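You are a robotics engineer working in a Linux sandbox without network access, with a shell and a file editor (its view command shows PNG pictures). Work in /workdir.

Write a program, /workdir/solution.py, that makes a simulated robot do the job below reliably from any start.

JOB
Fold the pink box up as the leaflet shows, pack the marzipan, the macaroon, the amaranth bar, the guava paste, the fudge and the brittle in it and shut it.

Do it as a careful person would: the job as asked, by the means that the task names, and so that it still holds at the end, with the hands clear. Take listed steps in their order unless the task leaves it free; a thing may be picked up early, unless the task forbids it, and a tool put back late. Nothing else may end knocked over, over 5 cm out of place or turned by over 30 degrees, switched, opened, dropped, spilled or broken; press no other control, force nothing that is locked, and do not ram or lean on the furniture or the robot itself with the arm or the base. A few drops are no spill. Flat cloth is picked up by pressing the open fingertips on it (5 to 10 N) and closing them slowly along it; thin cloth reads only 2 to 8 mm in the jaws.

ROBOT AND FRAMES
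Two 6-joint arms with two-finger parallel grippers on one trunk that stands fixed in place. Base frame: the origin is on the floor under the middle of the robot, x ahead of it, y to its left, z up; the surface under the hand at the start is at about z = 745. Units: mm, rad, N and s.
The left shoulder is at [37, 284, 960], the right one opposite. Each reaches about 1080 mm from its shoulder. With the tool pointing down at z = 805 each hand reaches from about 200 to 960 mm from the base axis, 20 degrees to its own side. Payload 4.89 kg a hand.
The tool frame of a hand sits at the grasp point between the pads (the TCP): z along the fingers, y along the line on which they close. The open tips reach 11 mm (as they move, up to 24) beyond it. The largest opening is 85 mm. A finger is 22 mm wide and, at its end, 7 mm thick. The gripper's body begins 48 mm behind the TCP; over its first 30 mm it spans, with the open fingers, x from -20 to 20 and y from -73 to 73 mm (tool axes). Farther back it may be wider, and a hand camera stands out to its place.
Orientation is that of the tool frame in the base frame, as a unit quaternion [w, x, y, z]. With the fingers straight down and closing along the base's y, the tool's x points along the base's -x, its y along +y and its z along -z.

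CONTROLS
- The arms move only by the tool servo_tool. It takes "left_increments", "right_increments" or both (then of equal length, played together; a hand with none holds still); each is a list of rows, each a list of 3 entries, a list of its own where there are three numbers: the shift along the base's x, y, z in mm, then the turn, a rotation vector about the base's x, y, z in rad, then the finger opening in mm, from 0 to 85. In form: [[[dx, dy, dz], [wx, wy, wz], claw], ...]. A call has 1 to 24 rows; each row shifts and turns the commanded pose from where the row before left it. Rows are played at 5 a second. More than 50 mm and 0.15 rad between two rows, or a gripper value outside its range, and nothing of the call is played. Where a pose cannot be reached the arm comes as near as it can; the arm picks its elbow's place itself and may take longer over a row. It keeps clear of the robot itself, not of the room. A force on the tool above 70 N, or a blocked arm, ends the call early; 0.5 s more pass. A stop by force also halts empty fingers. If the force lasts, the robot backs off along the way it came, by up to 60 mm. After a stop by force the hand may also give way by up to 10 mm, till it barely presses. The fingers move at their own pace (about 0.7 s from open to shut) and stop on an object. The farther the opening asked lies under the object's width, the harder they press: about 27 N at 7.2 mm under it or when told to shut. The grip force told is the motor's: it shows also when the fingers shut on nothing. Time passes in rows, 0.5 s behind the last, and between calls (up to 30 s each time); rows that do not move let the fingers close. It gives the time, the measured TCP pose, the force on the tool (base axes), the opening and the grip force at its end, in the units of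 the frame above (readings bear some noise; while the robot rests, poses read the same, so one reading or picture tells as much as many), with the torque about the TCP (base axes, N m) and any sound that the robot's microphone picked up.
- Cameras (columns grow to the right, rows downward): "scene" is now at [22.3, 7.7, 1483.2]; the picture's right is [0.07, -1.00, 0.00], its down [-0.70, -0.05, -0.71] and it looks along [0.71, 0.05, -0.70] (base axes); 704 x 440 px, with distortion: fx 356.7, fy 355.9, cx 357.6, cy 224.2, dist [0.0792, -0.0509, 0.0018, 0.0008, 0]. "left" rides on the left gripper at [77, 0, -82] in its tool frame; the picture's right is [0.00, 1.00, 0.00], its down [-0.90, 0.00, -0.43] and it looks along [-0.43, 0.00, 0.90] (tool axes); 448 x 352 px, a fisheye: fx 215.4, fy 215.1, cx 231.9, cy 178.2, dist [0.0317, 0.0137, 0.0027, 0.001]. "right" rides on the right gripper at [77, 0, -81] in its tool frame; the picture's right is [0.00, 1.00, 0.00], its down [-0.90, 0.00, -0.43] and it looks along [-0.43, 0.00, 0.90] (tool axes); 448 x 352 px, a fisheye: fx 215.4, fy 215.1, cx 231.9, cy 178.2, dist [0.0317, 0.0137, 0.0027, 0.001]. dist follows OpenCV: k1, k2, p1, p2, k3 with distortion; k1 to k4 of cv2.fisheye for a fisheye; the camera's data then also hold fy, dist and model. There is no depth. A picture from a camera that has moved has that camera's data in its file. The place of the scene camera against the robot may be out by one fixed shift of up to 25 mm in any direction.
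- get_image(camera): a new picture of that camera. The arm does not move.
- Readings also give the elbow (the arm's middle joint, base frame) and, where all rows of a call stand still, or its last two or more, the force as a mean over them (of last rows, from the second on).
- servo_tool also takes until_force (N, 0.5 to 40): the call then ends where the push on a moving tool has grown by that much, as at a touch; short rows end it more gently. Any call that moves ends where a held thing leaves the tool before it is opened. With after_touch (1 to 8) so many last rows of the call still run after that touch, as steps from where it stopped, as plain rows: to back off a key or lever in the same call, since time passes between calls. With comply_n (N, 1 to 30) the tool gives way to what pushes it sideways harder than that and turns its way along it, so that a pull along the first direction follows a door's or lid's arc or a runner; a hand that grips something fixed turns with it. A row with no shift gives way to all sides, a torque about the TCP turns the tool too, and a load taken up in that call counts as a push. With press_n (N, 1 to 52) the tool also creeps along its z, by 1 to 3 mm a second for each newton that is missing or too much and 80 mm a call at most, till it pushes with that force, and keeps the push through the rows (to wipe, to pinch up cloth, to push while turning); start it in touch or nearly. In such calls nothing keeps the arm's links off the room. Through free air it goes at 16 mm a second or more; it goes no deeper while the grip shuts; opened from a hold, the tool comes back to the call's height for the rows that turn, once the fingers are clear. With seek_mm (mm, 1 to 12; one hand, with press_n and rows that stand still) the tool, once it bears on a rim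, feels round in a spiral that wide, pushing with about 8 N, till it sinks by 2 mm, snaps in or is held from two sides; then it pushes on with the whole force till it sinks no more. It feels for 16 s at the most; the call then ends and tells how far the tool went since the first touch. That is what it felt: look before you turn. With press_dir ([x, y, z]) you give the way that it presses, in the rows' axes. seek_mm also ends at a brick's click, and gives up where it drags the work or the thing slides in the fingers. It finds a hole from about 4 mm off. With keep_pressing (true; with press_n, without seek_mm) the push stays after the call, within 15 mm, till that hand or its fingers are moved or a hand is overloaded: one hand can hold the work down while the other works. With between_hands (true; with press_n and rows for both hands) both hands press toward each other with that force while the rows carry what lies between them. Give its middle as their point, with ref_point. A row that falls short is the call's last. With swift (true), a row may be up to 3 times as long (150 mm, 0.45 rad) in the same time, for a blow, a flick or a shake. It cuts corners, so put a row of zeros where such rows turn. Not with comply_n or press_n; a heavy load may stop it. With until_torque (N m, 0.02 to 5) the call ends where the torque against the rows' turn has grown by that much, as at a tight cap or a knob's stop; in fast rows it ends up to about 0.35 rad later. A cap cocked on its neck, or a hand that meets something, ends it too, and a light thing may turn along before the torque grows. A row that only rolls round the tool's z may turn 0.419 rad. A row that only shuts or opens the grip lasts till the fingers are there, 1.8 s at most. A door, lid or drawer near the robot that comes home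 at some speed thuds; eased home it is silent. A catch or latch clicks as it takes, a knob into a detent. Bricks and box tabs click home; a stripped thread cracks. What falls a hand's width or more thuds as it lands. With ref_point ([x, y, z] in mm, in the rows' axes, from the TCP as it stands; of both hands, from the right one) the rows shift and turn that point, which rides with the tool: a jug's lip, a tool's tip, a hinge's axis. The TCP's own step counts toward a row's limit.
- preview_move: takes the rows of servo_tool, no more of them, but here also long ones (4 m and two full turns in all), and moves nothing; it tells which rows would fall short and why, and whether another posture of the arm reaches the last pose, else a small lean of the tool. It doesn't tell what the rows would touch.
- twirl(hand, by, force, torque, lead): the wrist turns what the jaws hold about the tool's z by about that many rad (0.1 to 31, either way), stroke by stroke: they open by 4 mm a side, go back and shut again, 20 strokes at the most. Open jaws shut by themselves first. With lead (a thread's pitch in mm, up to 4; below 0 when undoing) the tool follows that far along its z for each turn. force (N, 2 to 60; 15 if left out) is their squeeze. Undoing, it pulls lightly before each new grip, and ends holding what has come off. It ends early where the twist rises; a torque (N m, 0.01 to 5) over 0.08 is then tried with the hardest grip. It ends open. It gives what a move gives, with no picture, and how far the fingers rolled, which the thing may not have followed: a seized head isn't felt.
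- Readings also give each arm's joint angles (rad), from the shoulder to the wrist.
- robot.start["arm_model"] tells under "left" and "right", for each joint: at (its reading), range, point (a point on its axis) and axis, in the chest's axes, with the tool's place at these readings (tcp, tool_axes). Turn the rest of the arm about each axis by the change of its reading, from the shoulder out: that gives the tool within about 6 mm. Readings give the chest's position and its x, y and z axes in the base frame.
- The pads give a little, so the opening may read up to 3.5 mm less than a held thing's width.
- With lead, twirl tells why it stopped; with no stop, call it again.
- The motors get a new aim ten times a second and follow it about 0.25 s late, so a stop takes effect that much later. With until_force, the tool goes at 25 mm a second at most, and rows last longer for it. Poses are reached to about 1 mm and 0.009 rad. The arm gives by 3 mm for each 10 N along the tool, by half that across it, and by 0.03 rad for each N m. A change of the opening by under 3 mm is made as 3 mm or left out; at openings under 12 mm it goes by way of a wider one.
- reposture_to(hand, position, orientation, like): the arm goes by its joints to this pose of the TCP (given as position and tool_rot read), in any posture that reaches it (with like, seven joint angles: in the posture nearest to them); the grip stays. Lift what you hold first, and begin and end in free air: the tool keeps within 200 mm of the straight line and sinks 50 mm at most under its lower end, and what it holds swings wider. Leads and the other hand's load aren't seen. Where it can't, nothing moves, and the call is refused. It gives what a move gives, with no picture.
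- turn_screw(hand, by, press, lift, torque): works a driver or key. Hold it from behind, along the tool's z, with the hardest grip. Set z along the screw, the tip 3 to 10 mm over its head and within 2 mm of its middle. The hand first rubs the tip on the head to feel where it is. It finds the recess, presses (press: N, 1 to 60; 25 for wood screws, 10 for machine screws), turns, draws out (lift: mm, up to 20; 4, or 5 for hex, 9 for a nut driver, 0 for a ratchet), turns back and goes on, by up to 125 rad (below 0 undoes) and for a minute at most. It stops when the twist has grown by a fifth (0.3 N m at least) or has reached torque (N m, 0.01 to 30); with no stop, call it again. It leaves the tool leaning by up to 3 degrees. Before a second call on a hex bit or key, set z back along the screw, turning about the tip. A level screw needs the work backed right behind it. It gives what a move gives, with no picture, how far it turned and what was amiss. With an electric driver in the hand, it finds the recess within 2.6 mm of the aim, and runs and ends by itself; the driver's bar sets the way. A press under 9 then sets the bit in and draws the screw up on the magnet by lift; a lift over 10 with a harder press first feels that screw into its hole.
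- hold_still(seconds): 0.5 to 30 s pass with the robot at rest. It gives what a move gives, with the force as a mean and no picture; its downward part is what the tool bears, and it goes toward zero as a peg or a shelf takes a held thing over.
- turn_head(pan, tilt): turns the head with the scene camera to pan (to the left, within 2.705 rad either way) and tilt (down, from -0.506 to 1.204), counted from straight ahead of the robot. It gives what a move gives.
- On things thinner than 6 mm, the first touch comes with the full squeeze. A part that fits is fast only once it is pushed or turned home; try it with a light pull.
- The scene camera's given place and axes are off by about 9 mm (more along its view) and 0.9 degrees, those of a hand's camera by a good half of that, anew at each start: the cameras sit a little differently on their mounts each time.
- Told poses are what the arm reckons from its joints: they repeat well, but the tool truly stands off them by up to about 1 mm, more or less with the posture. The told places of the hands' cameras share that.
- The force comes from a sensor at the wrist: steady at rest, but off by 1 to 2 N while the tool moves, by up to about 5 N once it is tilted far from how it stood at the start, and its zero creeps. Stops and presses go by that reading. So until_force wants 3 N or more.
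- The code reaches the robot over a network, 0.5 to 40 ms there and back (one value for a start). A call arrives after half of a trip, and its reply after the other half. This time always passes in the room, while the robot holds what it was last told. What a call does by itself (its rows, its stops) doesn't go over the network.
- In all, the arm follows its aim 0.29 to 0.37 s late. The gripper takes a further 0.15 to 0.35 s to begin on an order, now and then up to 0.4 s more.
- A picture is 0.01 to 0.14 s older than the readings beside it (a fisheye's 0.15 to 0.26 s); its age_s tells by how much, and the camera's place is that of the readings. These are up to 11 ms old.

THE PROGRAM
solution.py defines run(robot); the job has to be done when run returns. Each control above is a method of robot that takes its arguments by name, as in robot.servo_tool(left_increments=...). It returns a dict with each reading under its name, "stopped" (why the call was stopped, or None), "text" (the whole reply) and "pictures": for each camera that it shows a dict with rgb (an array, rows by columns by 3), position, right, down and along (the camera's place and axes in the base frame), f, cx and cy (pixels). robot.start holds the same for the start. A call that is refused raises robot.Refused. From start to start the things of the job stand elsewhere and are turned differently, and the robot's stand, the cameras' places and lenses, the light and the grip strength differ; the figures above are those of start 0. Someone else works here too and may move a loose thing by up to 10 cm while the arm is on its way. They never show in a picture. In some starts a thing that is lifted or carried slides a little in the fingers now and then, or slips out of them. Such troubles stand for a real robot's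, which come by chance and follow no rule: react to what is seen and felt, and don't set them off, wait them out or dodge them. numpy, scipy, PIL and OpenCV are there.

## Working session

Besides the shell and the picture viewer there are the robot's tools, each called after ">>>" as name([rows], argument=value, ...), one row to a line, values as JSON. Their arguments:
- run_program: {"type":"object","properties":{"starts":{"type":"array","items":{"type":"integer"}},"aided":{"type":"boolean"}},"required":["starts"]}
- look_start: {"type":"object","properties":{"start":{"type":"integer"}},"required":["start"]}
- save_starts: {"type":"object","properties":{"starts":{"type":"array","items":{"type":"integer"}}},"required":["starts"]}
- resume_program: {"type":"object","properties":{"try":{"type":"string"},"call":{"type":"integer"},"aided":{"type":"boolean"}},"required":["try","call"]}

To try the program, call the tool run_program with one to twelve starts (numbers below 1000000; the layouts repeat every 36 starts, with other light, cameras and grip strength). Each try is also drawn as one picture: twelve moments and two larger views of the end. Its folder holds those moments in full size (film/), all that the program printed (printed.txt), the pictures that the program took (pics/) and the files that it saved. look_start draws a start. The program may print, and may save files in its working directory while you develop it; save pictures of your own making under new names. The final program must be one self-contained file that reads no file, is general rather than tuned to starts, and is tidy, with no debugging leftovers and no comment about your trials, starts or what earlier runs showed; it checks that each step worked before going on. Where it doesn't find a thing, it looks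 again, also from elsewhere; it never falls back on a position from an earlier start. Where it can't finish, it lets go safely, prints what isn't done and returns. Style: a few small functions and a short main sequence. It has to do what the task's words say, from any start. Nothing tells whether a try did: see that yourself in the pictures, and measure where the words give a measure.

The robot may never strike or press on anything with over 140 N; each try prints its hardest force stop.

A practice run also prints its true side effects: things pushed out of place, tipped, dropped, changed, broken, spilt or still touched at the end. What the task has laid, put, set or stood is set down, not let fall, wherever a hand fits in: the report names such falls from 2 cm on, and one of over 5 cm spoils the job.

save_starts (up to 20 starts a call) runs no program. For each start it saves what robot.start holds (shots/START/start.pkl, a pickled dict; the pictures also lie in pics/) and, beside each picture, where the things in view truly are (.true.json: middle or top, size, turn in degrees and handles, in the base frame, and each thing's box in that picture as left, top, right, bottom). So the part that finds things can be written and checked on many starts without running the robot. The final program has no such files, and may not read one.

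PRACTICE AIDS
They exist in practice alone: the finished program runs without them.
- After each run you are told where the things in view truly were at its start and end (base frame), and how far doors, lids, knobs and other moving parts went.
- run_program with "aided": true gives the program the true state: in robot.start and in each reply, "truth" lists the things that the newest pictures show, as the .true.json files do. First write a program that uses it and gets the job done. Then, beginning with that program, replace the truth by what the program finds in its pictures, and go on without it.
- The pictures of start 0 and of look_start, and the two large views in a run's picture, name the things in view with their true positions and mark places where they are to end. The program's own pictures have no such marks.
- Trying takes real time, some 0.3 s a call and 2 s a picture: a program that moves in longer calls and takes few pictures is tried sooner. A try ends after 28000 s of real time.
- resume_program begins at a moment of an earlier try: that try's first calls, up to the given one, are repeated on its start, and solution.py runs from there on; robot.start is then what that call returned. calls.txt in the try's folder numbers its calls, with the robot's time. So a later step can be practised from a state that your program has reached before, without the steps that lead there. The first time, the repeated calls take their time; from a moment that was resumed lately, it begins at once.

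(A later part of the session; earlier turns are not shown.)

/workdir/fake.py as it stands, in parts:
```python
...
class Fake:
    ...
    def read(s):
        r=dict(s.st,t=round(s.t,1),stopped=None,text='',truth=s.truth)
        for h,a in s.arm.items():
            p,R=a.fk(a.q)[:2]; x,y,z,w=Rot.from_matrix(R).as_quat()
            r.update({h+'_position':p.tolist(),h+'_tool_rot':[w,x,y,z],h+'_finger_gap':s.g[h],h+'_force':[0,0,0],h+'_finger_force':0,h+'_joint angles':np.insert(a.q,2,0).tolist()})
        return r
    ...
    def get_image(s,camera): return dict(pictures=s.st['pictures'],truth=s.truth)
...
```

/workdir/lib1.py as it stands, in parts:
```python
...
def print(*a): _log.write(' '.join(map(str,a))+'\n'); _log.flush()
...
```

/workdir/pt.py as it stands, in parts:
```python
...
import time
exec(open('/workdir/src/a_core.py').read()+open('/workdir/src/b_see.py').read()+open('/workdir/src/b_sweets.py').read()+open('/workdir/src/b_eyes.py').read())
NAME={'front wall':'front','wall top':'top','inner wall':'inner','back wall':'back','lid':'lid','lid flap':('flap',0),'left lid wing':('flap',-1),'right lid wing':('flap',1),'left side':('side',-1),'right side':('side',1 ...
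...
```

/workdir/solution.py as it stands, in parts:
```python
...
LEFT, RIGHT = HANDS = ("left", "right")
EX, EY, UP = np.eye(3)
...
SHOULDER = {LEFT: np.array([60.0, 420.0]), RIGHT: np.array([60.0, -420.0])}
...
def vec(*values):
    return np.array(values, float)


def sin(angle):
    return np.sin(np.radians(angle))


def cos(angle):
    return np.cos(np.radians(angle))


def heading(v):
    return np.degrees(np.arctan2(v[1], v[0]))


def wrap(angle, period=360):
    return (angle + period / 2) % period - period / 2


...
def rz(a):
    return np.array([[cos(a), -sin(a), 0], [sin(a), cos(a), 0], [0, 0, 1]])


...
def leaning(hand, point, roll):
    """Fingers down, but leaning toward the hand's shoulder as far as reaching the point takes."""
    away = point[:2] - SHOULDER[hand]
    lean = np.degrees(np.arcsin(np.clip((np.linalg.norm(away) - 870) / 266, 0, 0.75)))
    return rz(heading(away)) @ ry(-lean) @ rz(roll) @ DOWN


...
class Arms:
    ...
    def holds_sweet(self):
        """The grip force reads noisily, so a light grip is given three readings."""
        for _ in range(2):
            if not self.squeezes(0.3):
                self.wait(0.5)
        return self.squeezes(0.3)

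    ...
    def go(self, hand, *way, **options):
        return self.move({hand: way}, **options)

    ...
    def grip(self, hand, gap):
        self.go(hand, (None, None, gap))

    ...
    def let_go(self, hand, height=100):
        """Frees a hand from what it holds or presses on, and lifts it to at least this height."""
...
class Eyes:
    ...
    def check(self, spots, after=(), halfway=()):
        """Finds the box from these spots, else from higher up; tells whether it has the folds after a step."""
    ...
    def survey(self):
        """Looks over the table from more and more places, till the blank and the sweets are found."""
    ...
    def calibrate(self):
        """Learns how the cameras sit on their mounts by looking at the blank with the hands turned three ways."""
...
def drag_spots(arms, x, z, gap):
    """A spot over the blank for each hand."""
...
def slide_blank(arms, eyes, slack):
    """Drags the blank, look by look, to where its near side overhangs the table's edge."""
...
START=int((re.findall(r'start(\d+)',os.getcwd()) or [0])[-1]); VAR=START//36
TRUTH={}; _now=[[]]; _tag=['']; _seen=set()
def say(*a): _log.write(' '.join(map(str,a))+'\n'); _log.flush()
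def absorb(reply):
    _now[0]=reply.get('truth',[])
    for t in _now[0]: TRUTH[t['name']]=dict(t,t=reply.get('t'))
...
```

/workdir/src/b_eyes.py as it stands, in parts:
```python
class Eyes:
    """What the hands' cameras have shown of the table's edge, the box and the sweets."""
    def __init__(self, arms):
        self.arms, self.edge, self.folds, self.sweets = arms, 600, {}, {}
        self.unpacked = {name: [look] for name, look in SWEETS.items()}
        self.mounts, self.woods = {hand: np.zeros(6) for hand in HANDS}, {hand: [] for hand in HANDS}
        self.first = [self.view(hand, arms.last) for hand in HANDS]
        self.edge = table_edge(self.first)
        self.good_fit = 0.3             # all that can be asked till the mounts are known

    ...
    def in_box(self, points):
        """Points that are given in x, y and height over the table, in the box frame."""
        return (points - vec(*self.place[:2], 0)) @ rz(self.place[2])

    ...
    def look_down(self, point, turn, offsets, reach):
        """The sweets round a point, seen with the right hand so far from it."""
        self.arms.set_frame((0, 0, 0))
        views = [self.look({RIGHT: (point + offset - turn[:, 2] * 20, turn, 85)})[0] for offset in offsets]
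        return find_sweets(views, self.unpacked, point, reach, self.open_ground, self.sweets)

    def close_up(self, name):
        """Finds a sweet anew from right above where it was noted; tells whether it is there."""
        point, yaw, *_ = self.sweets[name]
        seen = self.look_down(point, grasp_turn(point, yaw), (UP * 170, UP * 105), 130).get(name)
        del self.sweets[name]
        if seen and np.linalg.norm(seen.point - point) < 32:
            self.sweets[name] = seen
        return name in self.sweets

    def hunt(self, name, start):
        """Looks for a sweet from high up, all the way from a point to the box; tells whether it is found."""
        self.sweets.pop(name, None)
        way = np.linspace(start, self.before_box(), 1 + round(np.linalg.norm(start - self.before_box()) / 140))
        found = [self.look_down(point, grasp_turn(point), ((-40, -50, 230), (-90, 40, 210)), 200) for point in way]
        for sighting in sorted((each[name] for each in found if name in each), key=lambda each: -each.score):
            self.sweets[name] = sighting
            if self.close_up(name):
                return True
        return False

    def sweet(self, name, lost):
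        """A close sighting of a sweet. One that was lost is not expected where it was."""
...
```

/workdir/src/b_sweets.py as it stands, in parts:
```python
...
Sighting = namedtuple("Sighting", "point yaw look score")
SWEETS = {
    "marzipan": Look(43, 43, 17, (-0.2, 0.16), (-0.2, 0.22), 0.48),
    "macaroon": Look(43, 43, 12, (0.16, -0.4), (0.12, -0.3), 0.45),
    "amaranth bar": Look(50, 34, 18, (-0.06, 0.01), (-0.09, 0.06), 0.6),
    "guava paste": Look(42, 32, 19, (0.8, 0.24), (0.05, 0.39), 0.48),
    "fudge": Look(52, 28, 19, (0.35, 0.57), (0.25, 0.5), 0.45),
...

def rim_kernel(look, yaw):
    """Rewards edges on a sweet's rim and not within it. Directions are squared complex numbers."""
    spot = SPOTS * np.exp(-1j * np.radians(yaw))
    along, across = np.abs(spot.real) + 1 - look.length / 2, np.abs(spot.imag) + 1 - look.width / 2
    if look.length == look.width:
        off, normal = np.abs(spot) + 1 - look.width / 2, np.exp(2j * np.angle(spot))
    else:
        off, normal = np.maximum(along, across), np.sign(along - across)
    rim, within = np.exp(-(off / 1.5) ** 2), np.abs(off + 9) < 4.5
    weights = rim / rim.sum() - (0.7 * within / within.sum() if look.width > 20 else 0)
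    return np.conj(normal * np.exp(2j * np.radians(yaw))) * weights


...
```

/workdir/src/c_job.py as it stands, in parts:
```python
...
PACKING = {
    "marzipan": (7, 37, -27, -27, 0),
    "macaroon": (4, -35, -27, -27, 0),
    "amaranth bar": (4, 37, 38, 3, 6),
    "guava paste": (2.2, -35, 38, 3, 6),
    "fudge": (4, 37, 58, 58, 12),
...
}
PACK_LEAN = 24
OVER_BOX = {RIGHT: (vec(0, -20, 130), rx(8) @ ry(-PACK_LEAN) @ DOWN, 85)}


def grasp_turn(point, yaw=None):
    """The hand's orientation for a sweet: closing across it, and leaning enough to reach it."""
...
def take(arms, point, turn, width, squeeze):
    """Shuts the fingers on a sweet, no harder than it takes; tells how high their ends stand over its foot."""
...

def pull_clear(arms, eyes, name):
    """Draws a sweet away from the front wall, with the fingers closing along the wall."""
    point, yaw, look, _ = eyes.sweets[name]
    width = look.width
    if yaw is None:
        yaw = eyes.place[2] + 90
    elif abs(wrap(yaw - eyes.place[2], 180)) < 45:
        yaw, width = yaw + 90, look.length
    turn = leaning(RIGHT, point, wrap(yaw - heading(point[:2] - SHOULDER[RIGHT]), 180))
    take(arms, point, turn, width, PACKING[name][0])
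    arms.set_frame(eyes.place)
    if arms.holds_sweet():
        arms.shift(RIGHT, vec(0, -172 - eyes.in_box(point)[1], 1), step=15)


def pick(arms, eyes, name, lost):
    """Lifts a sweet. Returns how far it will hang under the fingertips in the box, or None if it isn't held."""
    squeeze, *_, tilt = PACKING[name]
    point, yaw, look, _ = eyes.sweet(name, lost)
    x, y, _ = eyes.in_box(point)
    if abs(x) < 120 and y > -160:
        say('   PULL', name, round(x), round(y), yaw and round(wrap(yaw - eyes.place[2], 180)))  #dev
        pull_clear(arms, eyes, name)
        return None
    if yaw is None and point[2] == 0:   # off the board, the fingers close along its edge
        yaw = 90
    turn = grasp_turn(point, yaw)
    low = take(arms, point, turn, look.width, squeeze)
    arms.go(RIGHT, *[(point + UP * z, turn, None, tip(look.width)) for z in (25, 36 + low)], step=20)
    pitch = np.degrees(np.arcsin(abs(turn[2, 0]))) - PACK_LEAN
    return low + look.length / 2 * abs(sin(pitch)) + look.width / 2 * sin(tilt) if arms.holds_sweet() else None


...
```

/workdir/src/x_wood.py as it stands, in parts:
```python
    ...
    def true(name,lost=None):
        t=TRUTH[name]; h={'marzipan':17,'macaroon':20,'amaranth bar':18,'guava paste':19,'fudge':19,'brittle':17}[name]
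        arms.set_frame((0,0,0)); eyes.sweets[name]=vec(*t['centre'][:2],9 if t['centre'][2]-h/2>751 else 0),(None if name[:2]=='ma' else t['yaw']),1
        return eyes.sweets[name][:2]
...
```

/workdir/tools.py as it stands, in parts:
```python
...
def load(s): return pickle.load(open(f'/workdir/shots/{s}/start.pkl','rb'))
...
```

```bash
cd /workdir; cp -r src /tmp/src_bak_037; python - <<'E'
import re
p='src/b_sweets.py'; s=open(p).read()
s=s.replace('''def rim_kernel(look, yaw):''','''def rim_points(sighting):
    point, yaw, look, _ = sighting
    circle = np.array([(cos(a), sin(a), 0) for a in range(0, 360, 10)])
    rim = circle / np.linalg.norm(circle, 2 if yaw is None else np.inf, axis=1, keepdims=True)
    return point + rim * (look.length / 2, look.width / 2, 0) @ rz(yaw or 0).T


def rim_kernel(look, yaw):''')
open(p,'w').write(s)
p='src/b_eyes.py'; s=open(p).read()
s=s.replace('''        seen = self.look_down(point, grasp_turn(point, yaw), (UP * 170, UP * 105), 130).get(name)
        del self.sweets[name]
''','''        self.neighbours = self.look_down(point, grasp_turn(point, yaw), (UP * 170, UP * 105), 130)
        seen = self.neighbours.pop(name, None)
        del self.sweets[name]
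''')
s=s.replace('''    def hunt(self, name, start):''','''    def room(self, point, yaw, width):
        """The room that its neighbours leave on either side of a sweet that is taken across this yaw."""
        rims = [(rim_points(other) - point) @ rz(yaw) for other in self.neighbours.values()]
        across = vec(-99, 99, *[y for rim in rims for x, y, _ in rim if abs(x) < 17])
        return vec(-across[across < 0].max(), across[across >= 0].min()) - width / 2

    def hunt(self, name, start):''')
s=s.replace("self.arms, self.edge, self.folds, self.sweets = arms, 600, {}, {}","self.arms, self.edge, self.folds, self.sweets, self.neighbours = arms, 600, {}, {}, {}")
open(p,'w').write(s)
p='src/c_job.py'; s=open(p).read()
a=s.index('def pull_clear'); b=s.index('    turn = grasp_turn(point, yaw)\n    low = take')
s=s[:a]+'''def blocked(eyes, sighting):
    """For a sweet that the front wall or a neighbour keeps a finger from: the yaw across which
    it can be taken instead, and the shift that frees it."""
    point, yaw, look, _ = sighting
    x, y, _ = eyes.in_box(point)
    if abs(x) < 120 and y > -160:
        outward = eyes.place[2] + 90
        yaw = outward if yaw is None else yaw + 90 * (abs(wrap(yaw - outward, 180)) > 45)
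        return yaw, rz(eyes.place[2]) @ EY * (-172 - y)
    if yaw is not None:
        room = eyes.room(point, yaw, look.width)
        shift = np.clip((room[1] - room[0]) / 2, -13, 13)
        say('   room', room.round(), eyes.room(point, yaw + 90, look.length).round())  #dev
        if room.min() < min(FINGER_ROOM, eyes.room(point, yaw + 90, look.length).min()) and abs(shift) > 4:
            return yaw + 90, rz(yaw) @ EY * shift
    return None


def pull_clear(arms, sighting, squeeze, across, shift):
    point, yaw, look, _ = sighting
    turn = leaning(RIGHT, point, wrap(across - heading(point[:2] - SHOULDER[RIGHT]), 180))
    take(arms, point, turn, look.width if across == yaw else look.length, squeeze)
    if arms.holds_sweet():
        arms.shift(RIGHT, shift + UP, step=15)


def pick(arms, eyes, name, lost):
    """Lifts a sweet. Returns how far it will hang under the fingertips in the box, or None if it isn't held."""
    squeeze, *_, tilt = PACKING[name]
    point, yaw, look, _ = sighting = eyes.sweet(name, lost)
    way_out = blocked(eyes, sighting)
    if way_out:
        say('   PULL', name, eyes.in_box(point).round(), way_out[1].round())  #dev
        pull_clear(arms, sighting, squeeze, *way_out)
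        return None
    if yaw is None:                     # off the board, the fingers had best close along its edge
        best = heading(point[:2] - SHOULDER[RIGHT]) if point[2] else 90
        say('   room', eyes.room(point, best, look.width).round())  #dev
        yaw = max(best + vec(0, 20, -20, 40, -40, 60, -60, 80, -80),
                  key=lambda each: min(FINGER_ROOM + 3, *eyes.room(point, each, look.width)))
        say('   turned by', round(yaw - best))  #dev
'''+s[b:]
s=s.replace("PACK_LEAN = 24\n","PACK_LEAN = 24\nFINGER_ROOM = 21                        # what an open finger needs beside a sweet\n")
open(p,'w').write(s)
E
cat > s19.py <<'E'
import glob,pickle,numpy as np,json
import importlib.util,sys,os
os.chdir('/tmp'); sp=importlib.util.spec_from_file_location('S','/workdir/solution.py'); S=importlib.util.module_from_spec(sp); sp.loader.exec_module(S); os.chdir('/workdir')
class E: pass
for k in range(36):
    T={}
    for f in glob.glob(f'shots/{k}/pics/*.true.json')+glob.glob(f'shots/{k}/*.true.json'):
        j=json.load(open(f)); j=j if isinstance(j,list) else j.get('things',j)
        for t in j: T[t['name']]=t
    if not all(n in T for n in S.SWEETS): print(k,'missing'); continue
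    sg={n:S.Sighting(S.vec(*T[n]['centre'][:2],9),None if l.length==l.width else T[n]['yaw'],l,1) for n,l in S.SWEETS.items()}
    o=[]
    for n in S.SWEETS:
        s=sg.pop(n); e=E(); e.neighbours=sg
        y=S.heading(s.point[:2]-S.SHOULDER['right']) if s.yaw is None else s.yaw
        o.append(round(S.Eyes.room(e,s.point,y,s.look.width).min()))
    print(k,o)
E
./mk; python s19.py
```

```text
0 [26, 78, 39, 83, 40, 83]
1 [60, 78, 39, 83, 39, 83]
2 [78, 56, 39, 83, 40, 83]
3 [38, 78, 39, 83, 39, 83]
4 [60, 78, 38, 83, 40, 83]
5 [27, 78, 38, 83, 40, 83]
6 [27, 78, 38, 83, 40, 83]
7 [29, 78, 39, 83, 39, 83]
8 [30, 78, 38, 83, 40, 83]
9 [27, 78, 38, 83, 40, 83]
10 [27, 78, 38, 83, 40, 83]
11 [32, 78, 38, 83, 40, 83]
12 [29, 35, 37, 83, 40, 83]
13 [30, 78, 38, 83, 40, 83]
14 [31, 78, 38, 83, 40, 83]
15 [30, 34, 39, 83, 39, 83]
16 [28, 78, 39, 83, 40, 83]
17 [28, 78, 39, 83, 40, 83]
18 [25, 78, 38, 83, 40, 83]
19 [35, 78, 38, 83, 39, 83]
20 [26, 78, 38, 83, 39, 83]
21 [29, 33, 38, 83, 40, 83]
22 [29, 78, 38, 83, 40, 83]
23 [27, 78, 38, 83, 40, 83]
24 [29, 78, 38, 83, 40, 83]
25 [27, 78, 37, 83, 40, 83]
26 [27, 78, 38, 83, 40, 83]
27 [32, 78, 38, 83, 40, 83]
28 [28, 33, 38, 83, 40, 83]
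29 [28, 34, 38, 83, 40, 83]
30 [27, 78, 38, 83, 39, 83]
31 [26, 78, 38, 83, 40, 83]
32 [28, 78, 39, 83, 39, 83]
33 [28, 78, 39, 83, 39, 83]
34 [28, 78, 39, 83, 40, 83]
35 [27, 78, 39, 83, 39, 83]
```

```bash
cd /workdir; ls src; cat > src/x_near.py <<'E'


def true_sighting(name):
    t=TRUTH[name]; l=SWEETS[name]
    return Sighting(vec(*t['centre'][:2],9),None if l.length==l.width else t['yaw'],l,1)
def near_test(arms,eyes):
    """dev: shifts a sweet next to a neighbour by hand, then picks it with the real code"""
    rng=np.random.default_rng(START)
    eyes.survey(); eyes.check(drag_spots(arms, 0, 140, 85)); slide_blank(arms, eyes, (12, 25, 6)); eyes.calibrate()
    arms.go(LEFT,(vec(0,300,250),None))
    eyes.open_ground=lambda points: points[...,0]>eyes.edge
    eyes.in_box=lambda p: vec(0,-300,0)
    for name in SWEETS:
        eyes.sweet(name,False); s=true_sighting(name); home=s.point
        others={n:true_sighting(n) for n in SWEETS if n!=name}
        best=heading(s.point[:2]-SHOULDER[RIGHT]) if s.yaw is None else s.yaw
        eyes.neighbours=others; room=eyes.room(s.point,best,s.look.width); side=int(room.argmin()); g=rng.uniform(5,17)
        if room[side]>65: say('skip',name); continue
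        pull_clear(arms,s,PACKING[name][0],best+90,rz(best)@EY*(room[side]-g)*(2*side-1)); arms.let_go(RIGHT,130)
        for again in range(4):
            hang=pick(arms,eyes,name,again>0)
            if hang is not None: break
            say('   LOST',name); arms.let_go(RIGHT,130)
        absorb(arms.robot.get_image(camera='right'))
        say('RESULT',name,'gap %.0f'%g,'tries',again+1,'held',hang is not None,'others moved',[round(np.linalg.norm(true_sighting(n).point-o.point)) for n,o in others.items()])
        if hang is not None:
            arms.shift(RIGHT,vec(*(home-eyes.sweets[name].point)[:2],0)); arms.shift(RIGHT,-UP*35,until_force=4); arms.grip(RIGHT,s.look.width+8); arms.shift(RIGHT,UP*90)
            eyes.sweets[name]=eyes.sweets[name]._replace(point=home)
STEPS={'test':near_test}
E
./mk src/x_near.py; python -c "import ast;ast.parse(open('solution.py').read())"
```

```text
a_core.py
b_eyes.py
b_see.py
b_see_aided.py
b_sweets.py
c_job.py
old_b_eyes_032.txt
old_b_eyes_036.txt
old_b_sweets_027.txt
old_b_sweets_036.txt
old_c_job_022.txt
old_c_job_024.txt
old_c_job_024b.txt
old_c_job_032.txt
old_c_job_036.txt
x_drop.py
x_grip.py
x_wood.py
z_dev.py
```

>>> run_program(starts=[64,41,48], aided=true)

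```text
start 64: the program ran to its end; ended at 440 s after 334 calls; force stops 0; side effects: none; picture: runs/038_start64/film.png
truly, at the start (base frame, mm): pink box middle [791.0, 246.0, 746.0], turned 11.0 degrees; marzipan middle [775.0, -41.0, 762.0], turned -76.0 degrees; pink box inside top [790.0, 248.0, 748.0], turned 11.0 degrees; macaroon middle [704.0, -54.0, 764.0], turned -83.0 degrees; amaranth bar middle [789.0, -117.0, 763.0], turned -74.0 degrees; guava paste middle [719.0, -131.0, 763.0], turned -76.0 degrees; fudge middle [804.0, -194.0, 763.0], turned -83.0 degrees; brittle middle [733.0, -207.0, 762.0], turned -74.0 degrees; pink box left side middle [676.0, 223.0, 746.0], turned to 0.0 degrees (shut 90.0, open 0.0); pink box left back ear middle [652.0, 342.0, 746.0], turned to 0.0 degrees (shut 90.0, open 0.0); pink box back wall middle [767.0, 366.0, 746.0], turned to -0.0 degrees (shut 90.0, open 0.0); sweets board middle [754.0, -124.0, 749.0], turned -170.0 degrees; pink box left front ear middle [701.0, 103.0, 746.0], turned to -0.0 degrees (shut 90.0, open 0.0); pink box left lid wing middle [638.0, 462.0, 746.0], turned to 0.0 degrees (shut 90.0, open 0.0); pink box front wall middle [815.0, 127.0, 746.0], turned to -0.0 degrees (shut 90.0, open 0.0); pink box lid middle [743.0, 480.0, 746.0], turned to 0.0 degrees (shut 90.0, open 0.0)
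truly, at the end (base frame, mm): pink box middle [750.0, 250.0, 747.0], turned -12.0 degrees; marzipan middle [776.0, -40.0, 762.0], turned -75.0 degrees; pink box inside top [751.0, 252.0, 748.0], turned -12.0 degrees; macaroon middle [704.0, -52.0, 764.0], turned -84.0 degrees; amaranth bar middle [789.0, -117.0, 763.0], turned -70.0 degrees; guava paste middle [718.0, -131.0, 763.0], turned -70.0 degrees; fudge middle [803.0, -196.0, 763.0], turned -80.0 degrees; brittle middle [734.0, -209.0, 762.0], turned -70.0 degrees; sweets board middle [754.0, -124.0, 749.0], turned -169.0 degrees; pink box lid flap middle [821.0, 593.0, 747.0], turned to 0.3 degrees (shut 90.0, open 0.0); pink box lid middle [798.0, 484.0, 746.0], turned to 0.0 degrees (shut 90.0, open 0.0); pink box left lid wing middle [694.0, 508.0, 747.0], turned to 0.3 degrees (shut 90.0, open 0.0); pink box right lid wing middle [903.0, 465.0, 747.0], turned to 0.7 degrees (shut 90.0, open 0.0); pink box inner wall middle [714.0, 76.0, 747.0], turned to 0.2 degrees (shut 90.0, open 0.0); pink box back wall middle [775.0, 369.0, 747.0], turned to -0.0 degrees (shut 90.0, open 0.0); pink box wall top middle [720.0, 103.0, 747.0], turned to -0.1 degrees (shut 90.0, open 0.0)
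truly, parts that move: pink box left side turns from 90 (shut) to 0 (open) degrees: 0 at the start, 0 to 0.1 on the way, 0.1 at the end; pink box left back ear turns from 90 (shut) to 0 (open) degrees: 0 at the start, 0 to 0.1 on the way, 0.1 at the end; pink box back wall turns from 90 (shut) to 0 (open) degrees: -0 at the start, -0 to -0 on the way, -0 at the end; pink box left front ear turns from 90 (shut) to 0 (open) degrees: -0 at the start, -0.1 to -0 on the way, -0 at the end; pink box left lid wing turns from 90 (shut) to 0 (open) degrees: 0 at the start, 0 to 0.3 on the way, 0.3 at the end; pink box front wall turns from 90 (shut) to 0 (open) degrees: -0 at the start, -0 to 0.1 on the way, -0 at the end; pink box lid turns from 90 (shut) to 0 (open) degrees: 0 at the start, 0 to 0 on the way, 0 at the end; pink box right side turns from 90 (shut) to 0 (open) degrees: -0 at the start, -0 to 0.1 on the way, 0.1 at the end
The box is folded, packed and shut.

start 41: the program ran to its end; ended at 296 s after 218 calls; force stops 0; side effects: none; picture: runs/038_start41/film.png
truly, at the start (base frame, mm): pink box middle [730.0, 310.0, 746.0], turned -28.0 degrees; marzipan middle [840.0, 6.0, 762.0], turned 10.0 degrees; pink box inside top [731.0, 311.0, 748.0], turned -28.0 degrees; macaroon middle [847.0, -65.0, 764.0], turned 3.0 degrees; amaranth bar middle [917.0, 14.0, 763.0], turned 12.0 degrees; guava paste middle [925.0, -57.0, 763.0], turned 10.0 degrees; fudge middle [995.0, 23.0, 763.0], turned 3.0 degrees; brittle middle [1003.0, -49.0, 762.0], turned 12.0 degrees; pink box left front ear middle [569.0, 257.0, 746.0], turned to -0.0 degrees (shut 90.0, open 0.0); pink box left side middle [627.0, 365.0, 746.0], turned to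 -0.0 degrees (shut 90.0, open 0.0); pink box wall top middle [658.0, 177.0, 746.0], turned to -0.0 degrees (shut 90.0, open 0.0); pink box inner wall middle [645.0, 153.0, 746.0], turned to 0.0 degrees (shut 90.0, open 0.0); pink box front wall middle [672.0, 202.0, 746.0], turned to -0.0 degrees (shut 90.0, open 0.0); pink box left back ear middle [685.0, 472.0, 746.0], turned to 0.0 degrees (shut 90.0, open 0.0); pink box right front ear middle [774.0, 146.0, 746.0], turned to -0.0 degrees (shut 90.0, open 0.0); teal t-shirt middle [976.0, -262.0, 781.0], its own corners (two of the hem, then the upper outer ends) [[981.0, -341.0, 750.0], [972.0, -269.0, 750.0], [1074.0, -213.0, 750.0], [899.0, -317.0, 750.0]], the middle of its top edge [999.0, -178.0, 754.0], 21% lying open
truly, at the end (base frame, mm): pink box middle [676.0, 246.0, 747.0], turned -16.0 degrees; marzipan middle [840.0, 6.0, 762.0], turned 10.0 degrees; pink box inside top [676.0, 248.0, 748.0], turned -16.0 degrees; macaroon middle [848.0, -64.0, 764.0], turned 2.0 degrees; amaranth bar middle [912.0, 14.0, 763.0], turned 9.0 degrees; guava paste middle [925.0, -57.0, 763.0], turned 10.0 degrees; fudge middle [995.0, 22.0, 763.0], turned 9.0 degrees; brittle middle [1003.0, -49.0, 762.0], turned 10.0 degrees; sweets board middle [921.0, -21.0, 749.0], turned -84.0 degrees; teal t-shirt middle [976.0, -262.0, 781.0], its own corners (two of the hem, then the upper outer ends) [[981.0, -341.0, 750.0], [972.0, -269.0, 750.0], [1074.0, -213.0, 750.0], [899.0, -317.0, 750.0]], the middle of its top edge [999.0, -178.0, 754.0], 21% lying open; washing tray middle [985.0, -265.0, 775.0], turned 0.0 degrees; pink box lid flap middle [772.0, 583.0, 747.0], turned to 0.7 degrees (shut 90.0, open 0.0);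 pink box lid middle [741.0, 475.0, 746.0], turned to 0.0 degrees (shut 90.0, open 0.0); pink box left lid wing middle [639.0, 508.0, 747.0], turned to 0.4 degrees (shut 90.0, open 0.0); pink box right lid wing middle [845.0, 449.0, 747.0], turned to 0.6 degrees (shut 90.0, open 0.0); pink box right front ear middle [754.0, 97.0, 747.0], turned to 0.1 degrees (shut 90.0, open 0.0)
truly, parts that move: pink box left front ear turns from 90 (shut) to 0 (open) degrees: -0 at the start, -0 to -0 on the way, -0 at the end; pink box left side turns from 90 (shut) to 0 (open) degrees: -0 at the start, -0 to 0.1 on the way, 0.1 at the end; pink box wall top turns from 90 (shut) to 0 (open) degrees: -0 at the start, -0.1 to -0 on the way, -0.1 at the end; pink box inner wall turns from 90 (shut) to 0 (open) degrees: 0 at the start, -0.1 to 0.2 on the way, -0.1 at the end; pink box front wall turns from 90 (shut) to 0 (open) degrees: -0 at the start, -0 to 0.1 on the way, 0.1 at the end; pink box left back ear turns from 90 (shut) to 0 (open) degrees: 0 at the start, 0 to 0.2 on the way, 0.2 at the end; pink box right front ear turns from 90 (shut) to 0 (open) degrees: -0 at the start, -0 to 0.1 on the way, 0.1 at the end; pink box right side turns from 90 (shut) to 0 (open) degrees: 0 at the start, 0 to 0.1 on the way, 0.1 at the end
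The box is folded, packed and shut.

start 48: the program ran to its end; ended at 401 s after 295 calls; force stops 0; side effects: none; picture: runs/038_start48/film.png
truly, at the start (base frame, mm): pink box middle [744.0, 268.0, 746.0], turned -31.0 degrees; marzipan middle [740.0, -75.0, 762.0], turned -83.0 degrees; pink box inside top [745.0, 270.0, 748.0], turned -31.0 degrees; macaroon middle [668.0, -79.0, 764.0], turned -90.0 degrees; amaranth bar middle [744.0, -153.0, 763.0], turned -81.0 degrees; guava paste middle [673.0, -157.0, 763.0], turned -83.0 degrees; fudge middle [749.0, -231.0, 763.0], turned -90.0 degrees; brittle middle [677.0, -235.0, 762.0], turned -81.0 degrees; pink box left front ear middle [581.0, 224.0, 746.0], turned to -0.0 degrees (shut 90.0, open 0.0); pink box left side middle [644.0, 329.0, 746.0], turned to -0.0 degrees (shut 90.0, open 0.0); sweets board middle [708.0, -155.0, 749.0], turned -177.0 degrees; pink box front wall middle [681.0, 164.0, 746.0], turned to -0.0 degrees (shut 90.0, open 0.0); pink box wall top middle [666.0, 140.0, 746.0], turned to -0.0 degrees (shut 90.0, open 0.0); pink box inner wall middle [652.0, 116.0, 746.0], turned to 0.0 degrees (shut 90.0, open 0.0); pink box left back ear middle [707.0, 432.0, 746.0], turned to 0.0 degrees (shut 90.0, open 0.0); pink box back wall middle [807.0, 372.0, 746.0], turned to -0.0 degrees (shut 90.0, open 0.0)
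truly, at the end (base frame, mm): pink box middle [664.0, 220.0, 746.0], turned -17.0 degrees; marzipan middle [742.0, -74.0, 762.0], turned -83.0 degrees; pink box inside top [665.0, 221.0, 748.0], turned -17.0 degrees; macaroon middle [670.0, -78.0, 764.0], turned -89.0 degrees; amaranth bar middle [744.0, -152.0, 763.0], turned -81.0 degrees; guava paste middle [673.0, -155.0, 763.0], turned -80.0 degrees; fudge middle [747.0, -229.0, 763.0], turned -88.0 degrees; brittle middle [677.0, -235.0, 762.0], turned -80.0 degrees; sweets board middle [708.0, -155.0, 749.0], turned -177.0 degrees; pink box lid flap middle [765.0, 555.0, 747.0], turned to 0.7 degrees (shut 90.0, open 0.0); pink box lid middle [733.0, 448.0, 747.0], turned to -0.0 degrees (shut 90.0, open 0.0); pink box right lid wing middle [836.0, 420.0, 747.0], turned to 0.6 degrees (shut 90.0, open 0.0); pink box left lid wing middle [632.0, 482.0, 747.0], turned to 0.4 degrees (shut 90.0, open 0.0); pink box back wall middle [699.0, 336.0, 747.0], turned to 0.0 degrees (shut 90.0, open 0.0); teal t-shirt middle [976.0, -312.0, 781.0], its own corners (two of the hem, then the upper outer ends) [[981.0, -391.0, 750.0], [972.0, -319.0, 750.0], [1074.0, -263.0, 750.0], [899.0, -367.0, 750.0]], the middle of its top edge [999.0, -228.0, 754.0], 21% lying open; pink box inner wall middle [613.0, 49.0, 747.0], turned to -0.3 degrees (shut 90.0, open 0.0)
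truly, parts that move: pink box left front ear turns from 90 (shut) to 0 (open) degrees: -0 at the start, -0 to -0 on the way, -0 at the end; pink box left side turns from 90 (shut) to 0 (open) degrees: -0 at the start, -0 to -0 on the way, 0 at the end; pink box front wall turns from 90 (shut) to 0 (open) degrees: -0 at the start, -0 to 0.4 on the way, 0.4 at the end; pink box wall top turns from 90 (shut) to 0 (open) degrees: -0 at the start, -0.2 to -0 on the way, -0.2 at the end; pink box inner wall turns from 90 (shut) to 0 (open) degrees: 0 at the start, -0.3 to 0.2 on the way, -0.3 at the end; pink box left back ear turns from 90 (shut) to 0 (open) degrees: 0 at the start, 0 to 0.2 on the way, 0.2 at the end; pink box back wall turns from 90 (shut) to 0 (open) degrees: -0 at the start, -0 to -0 on the way, 0 at the end; pink box right side turns from 90 (shut) to 0 (open) degrees: 0 at the start, 0 to 0.2 on the way, 0.2 at the end
The box is folded, packed and shut.
```

```bash
cd /workdir; for s in 64 41 48; do echo == $s; grep -E "RESULT|room|PULL|turned|skip|STOPPED|grip|Trace|Error" runs/038_start$s/log.txt | cut -c1-130; done
```

```text
== 64
   grip 39.2 13.5
   room [13. 78.]
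   turned by 40
   grip 39.2 13.3
RESULT marzipan gap 16 tries 1 held True others moved [0, 0, 0, 0, 0]
   grip 42.7 17.5
   room [ 8. 78.]
   turned by 40
   grip 42.3 17.9
RESULT macaroon gap 11 tries 1 held True others moved [2, 0, 0, 0, 0]
   grip 50.0 18.4
   room [82.  7.] [40. 26.]
   PULL amaranth bar [   0. -300.    0.] [12.  4. -0.]
   grip 50.4 18.7
   room [82. 16.] [34. 29.]
   PULL amaranth bar [   0. -300.    0.] [12.  4. -0.]
   grip 50.0 18.1
   room [82. 29.] [25. 28.]
   grip 33.9 18.5
RESULT amaranth bar gap 6 tries 3 held True others moved [0, 0, 0, 1, 0]
   grip 40.2 1.1
   room [ 9. 83.] [38. 52.]
   PULL guava paste [   0. -300.    0.] [-12.  -4.   0.]
   grip 39.2 2.9
   STOPPED stopped in row 1 (right hand): the held thing left the tool; the commanded pose is now the
   room [21. 83.] [37. 27.]
   grip 29.0 2.4
RESULT guava paste gap 9 tries 2 held True others moved [0, 0, 0, 0, 0]
   grip 52.1 19.5
   room [85. 12.] [24. 73.]
   PULL fudge [   0. -300.    0.] [13.  2. -0.]
   grip 52.5 18.9
   room [85. 25.] [26. 73.]
   grip 28.0 18.1
RESULT fudge gap 15 tries 2 held True others moved [0, 0, 1, 0, 0]
   grip 50.0 19.0
   room [ 6. 83.] [30. 74.]
   PULL brittle [   0. -300.    0.] [-12.  -4.   0.]
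   grip 50.4 18.8
   room [20. 83.] [27. 74.]
   PULL brittle [   0. -300.    0.] [-12.  -4.   0.]
   grip 50.0 18.4
   room [31. 83.] [25. 74.]
   grip 31.8 18.0
RESULT brittle gap 6 tries 3 held True others moved [0, 0, 0, 0, 0]
== 41
   grip 39.5 12.1
   room [15. 78.]
   turned by 20
   grip 39.5 12.0
RESULT marzipan gap 16 tries 1 held True others moved [0, 0, 0, 0, 0]
   grip 42.8 18.2
   room [78. 12.]
   turned by 20
   grip 42.8 18.9
RESULT macaroon gap 14 tries 1 held True others moved [0, 0, 0, 0, 0]
   grip 46.4 0.1
   grip 44.5 0.1
   grip 43.5 0.5
   room [39. 82.] [19. 32.]
   grip 34.0 18.5
RESULT amaranth bar gap 7 tries 1 held True others moved [0, 0, 0, 0, 0]
   grip 39.5 3.6
   room [83. 15.] [28. 34.]
   PULL guava paste [   0. -300.    0.] [  2. -13.  -0.]
   STOPPED stopped in row 1 (right hand): the held thing left the tool; the commanded pose is now the
   grip 40.9 1.9
   room [83. 25.] [28. 35.]
   grip 29.6 2.1
RESULT guava paste gap 15 tries 2 held True others moved [0, 0, 0, 0, 0]
   STOPPED stopped in row 2 (right hand): the force on the tool changed by as much as was asked; the 
   grip 48.1 0.1
   grip 46.0 0.0
   grip 45.2 0.1
   room [41. 85.] [73. 38.]
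   grip 29.3 17.4
RESULT fudge gap 15 tries 1 held True others moved [0, 0, 6, 0, 0]
   grip 46.0 0.2
   grip 44.8 0.0
   grip 42.8 0.1
   room [83. 38.] [74. 38.]
   grip 31.9 18.3
RESULT brittle gap 9 tries 1 held True others moved [0, 0, 0, 0, 0]
== 48
   grip 39.7 10.2
   room [ 7. 78.]
   turned by 20
   grip 39.2 12.3
RESULT marzipan gap 10 tries 1 held True others moved [0, 0, 0, 0, 0]
   grip 42.4 17.2
   room [ 9. 78.]
   turned by 20
   grip 42.4 17.5
RESULT macaroon gap 12 tries 1 held True others moved [2, 0, 0, 0, 0]
   grip 50.0 17.6
   room [82. 13.] [39. 25.]
   PULL amaranth bar [   0. -300.    0.] [13.  2. -0.]
   STOPPED stopped in row 1 (right hand): the force on the tool changed by as much as was asked; the 
   room [82. 31.] [ 8. 31.]
   grip 34.0 18.1
RESULT amaranth bar gap 11 tries 2 held True others moved [0, 0, 0, 0, 0]
   grip 39.2 1.8
   room [15. 83.] [37. 29.]
   PULL guava paste [   0. -300.    0.] [-13.  -2.   0.]
   grip 39.2 1.8
   room [29. 83.] [38. 24.]
   grip 29.2 2.6
RESULT guava paste gap 13 tries 2 held True others moved [0, 0, 0, 0, 0]
   grip 52.1 17.3
   room [85. 10.] [25. 73.]
   PULL fudge [   0. -300.    0.] [13. -0. -0.]
   grip 52.1 17.8
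   room [85. 22.] [27. 73.]
   grip 28.1 17.3
RESULT fudge gap 13 tries 2 held True others moved [0, 0, 1, 0, 0]
   grip 50.0 17.1
   room [14. 83.] [-6. 74.]
   STOPPED stopped in row 1 (right hand): the force on the tool changed by as much as was asked; the 
   room [14. 83.] [-2. 74.]
   STOPPED stopped in row 2 (right hand): the force on the tool changed by as much as was asked; the 
   room [14. 83.] [-4. 74.]
   STOPPED stopped in row 2 (right hand): the force on the tool changed by as much as was asked; the 
   grip 32.1 17.1
RESULT brittle gap 15 tries 3 held True others moved [0, 0, 0, 0, 2]
```

```bash
cd /workdir; ./mk final; wc solution.py; python -m pyflakes solution.py 2>&1 | head; awk 'length>120{print FILENAME":"FNR": "length}' solution.py; grep -n "say(\|show(\|trace\|snap(\|located(\|mishap\|where(arms" solution.py; python - <<'E'
import ast,re
src=open('/workdir/solution.py').read(); t=ast.parse(src)
names=[n.name for n in ast.walk(t) if isinstance(n,(ast.FunctionDef,ast.ClassDef))]+[x.id for n in t.body if isinstance(n,ast.Assign) for y in n.targets for x in ast.walk(y) if isinstance(x,ast.Name)]
print([n for n in set(names) if len(re.findall(r'\b'+n+r'\b',src))<2])
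print(sorted([(n.end_lineno-n.lineno+1,n.name) for n in ast.walk(t) if isinstance(n,ast.FunctionDef)])[-12:])
E
```

```text
 1237  8087 60297 solution.py
python3.13: No module named pyflakes
solution.py:299: 132
solution.py:316: 129
solution.py:329: 126
solution.py:463: 125
solution.py:465: 132
solution.py:572: 130
solution.py:783: 121
solution.py:881: 121
solution.py:882: 131
solution.py:883: 130
solution.py:932: 129
solution.py:955: 124
solution.py:965: 132
solution.py:991: 123
solution.py:1019: 125
solution.py:1023: 131
['run']
[(16, 'twist_flap'), (17, 'pick'), (18, 'fold_ear'), (19, 'lock_front'), (20, 'blank_panels'), (21, 'find_sweets'), (22, 'squeeze_flap'), (22, 'swing_lid'), (26, 'move'), (26, 'put'), (27, 'fold_side'), (31, 'fit_box')]
```

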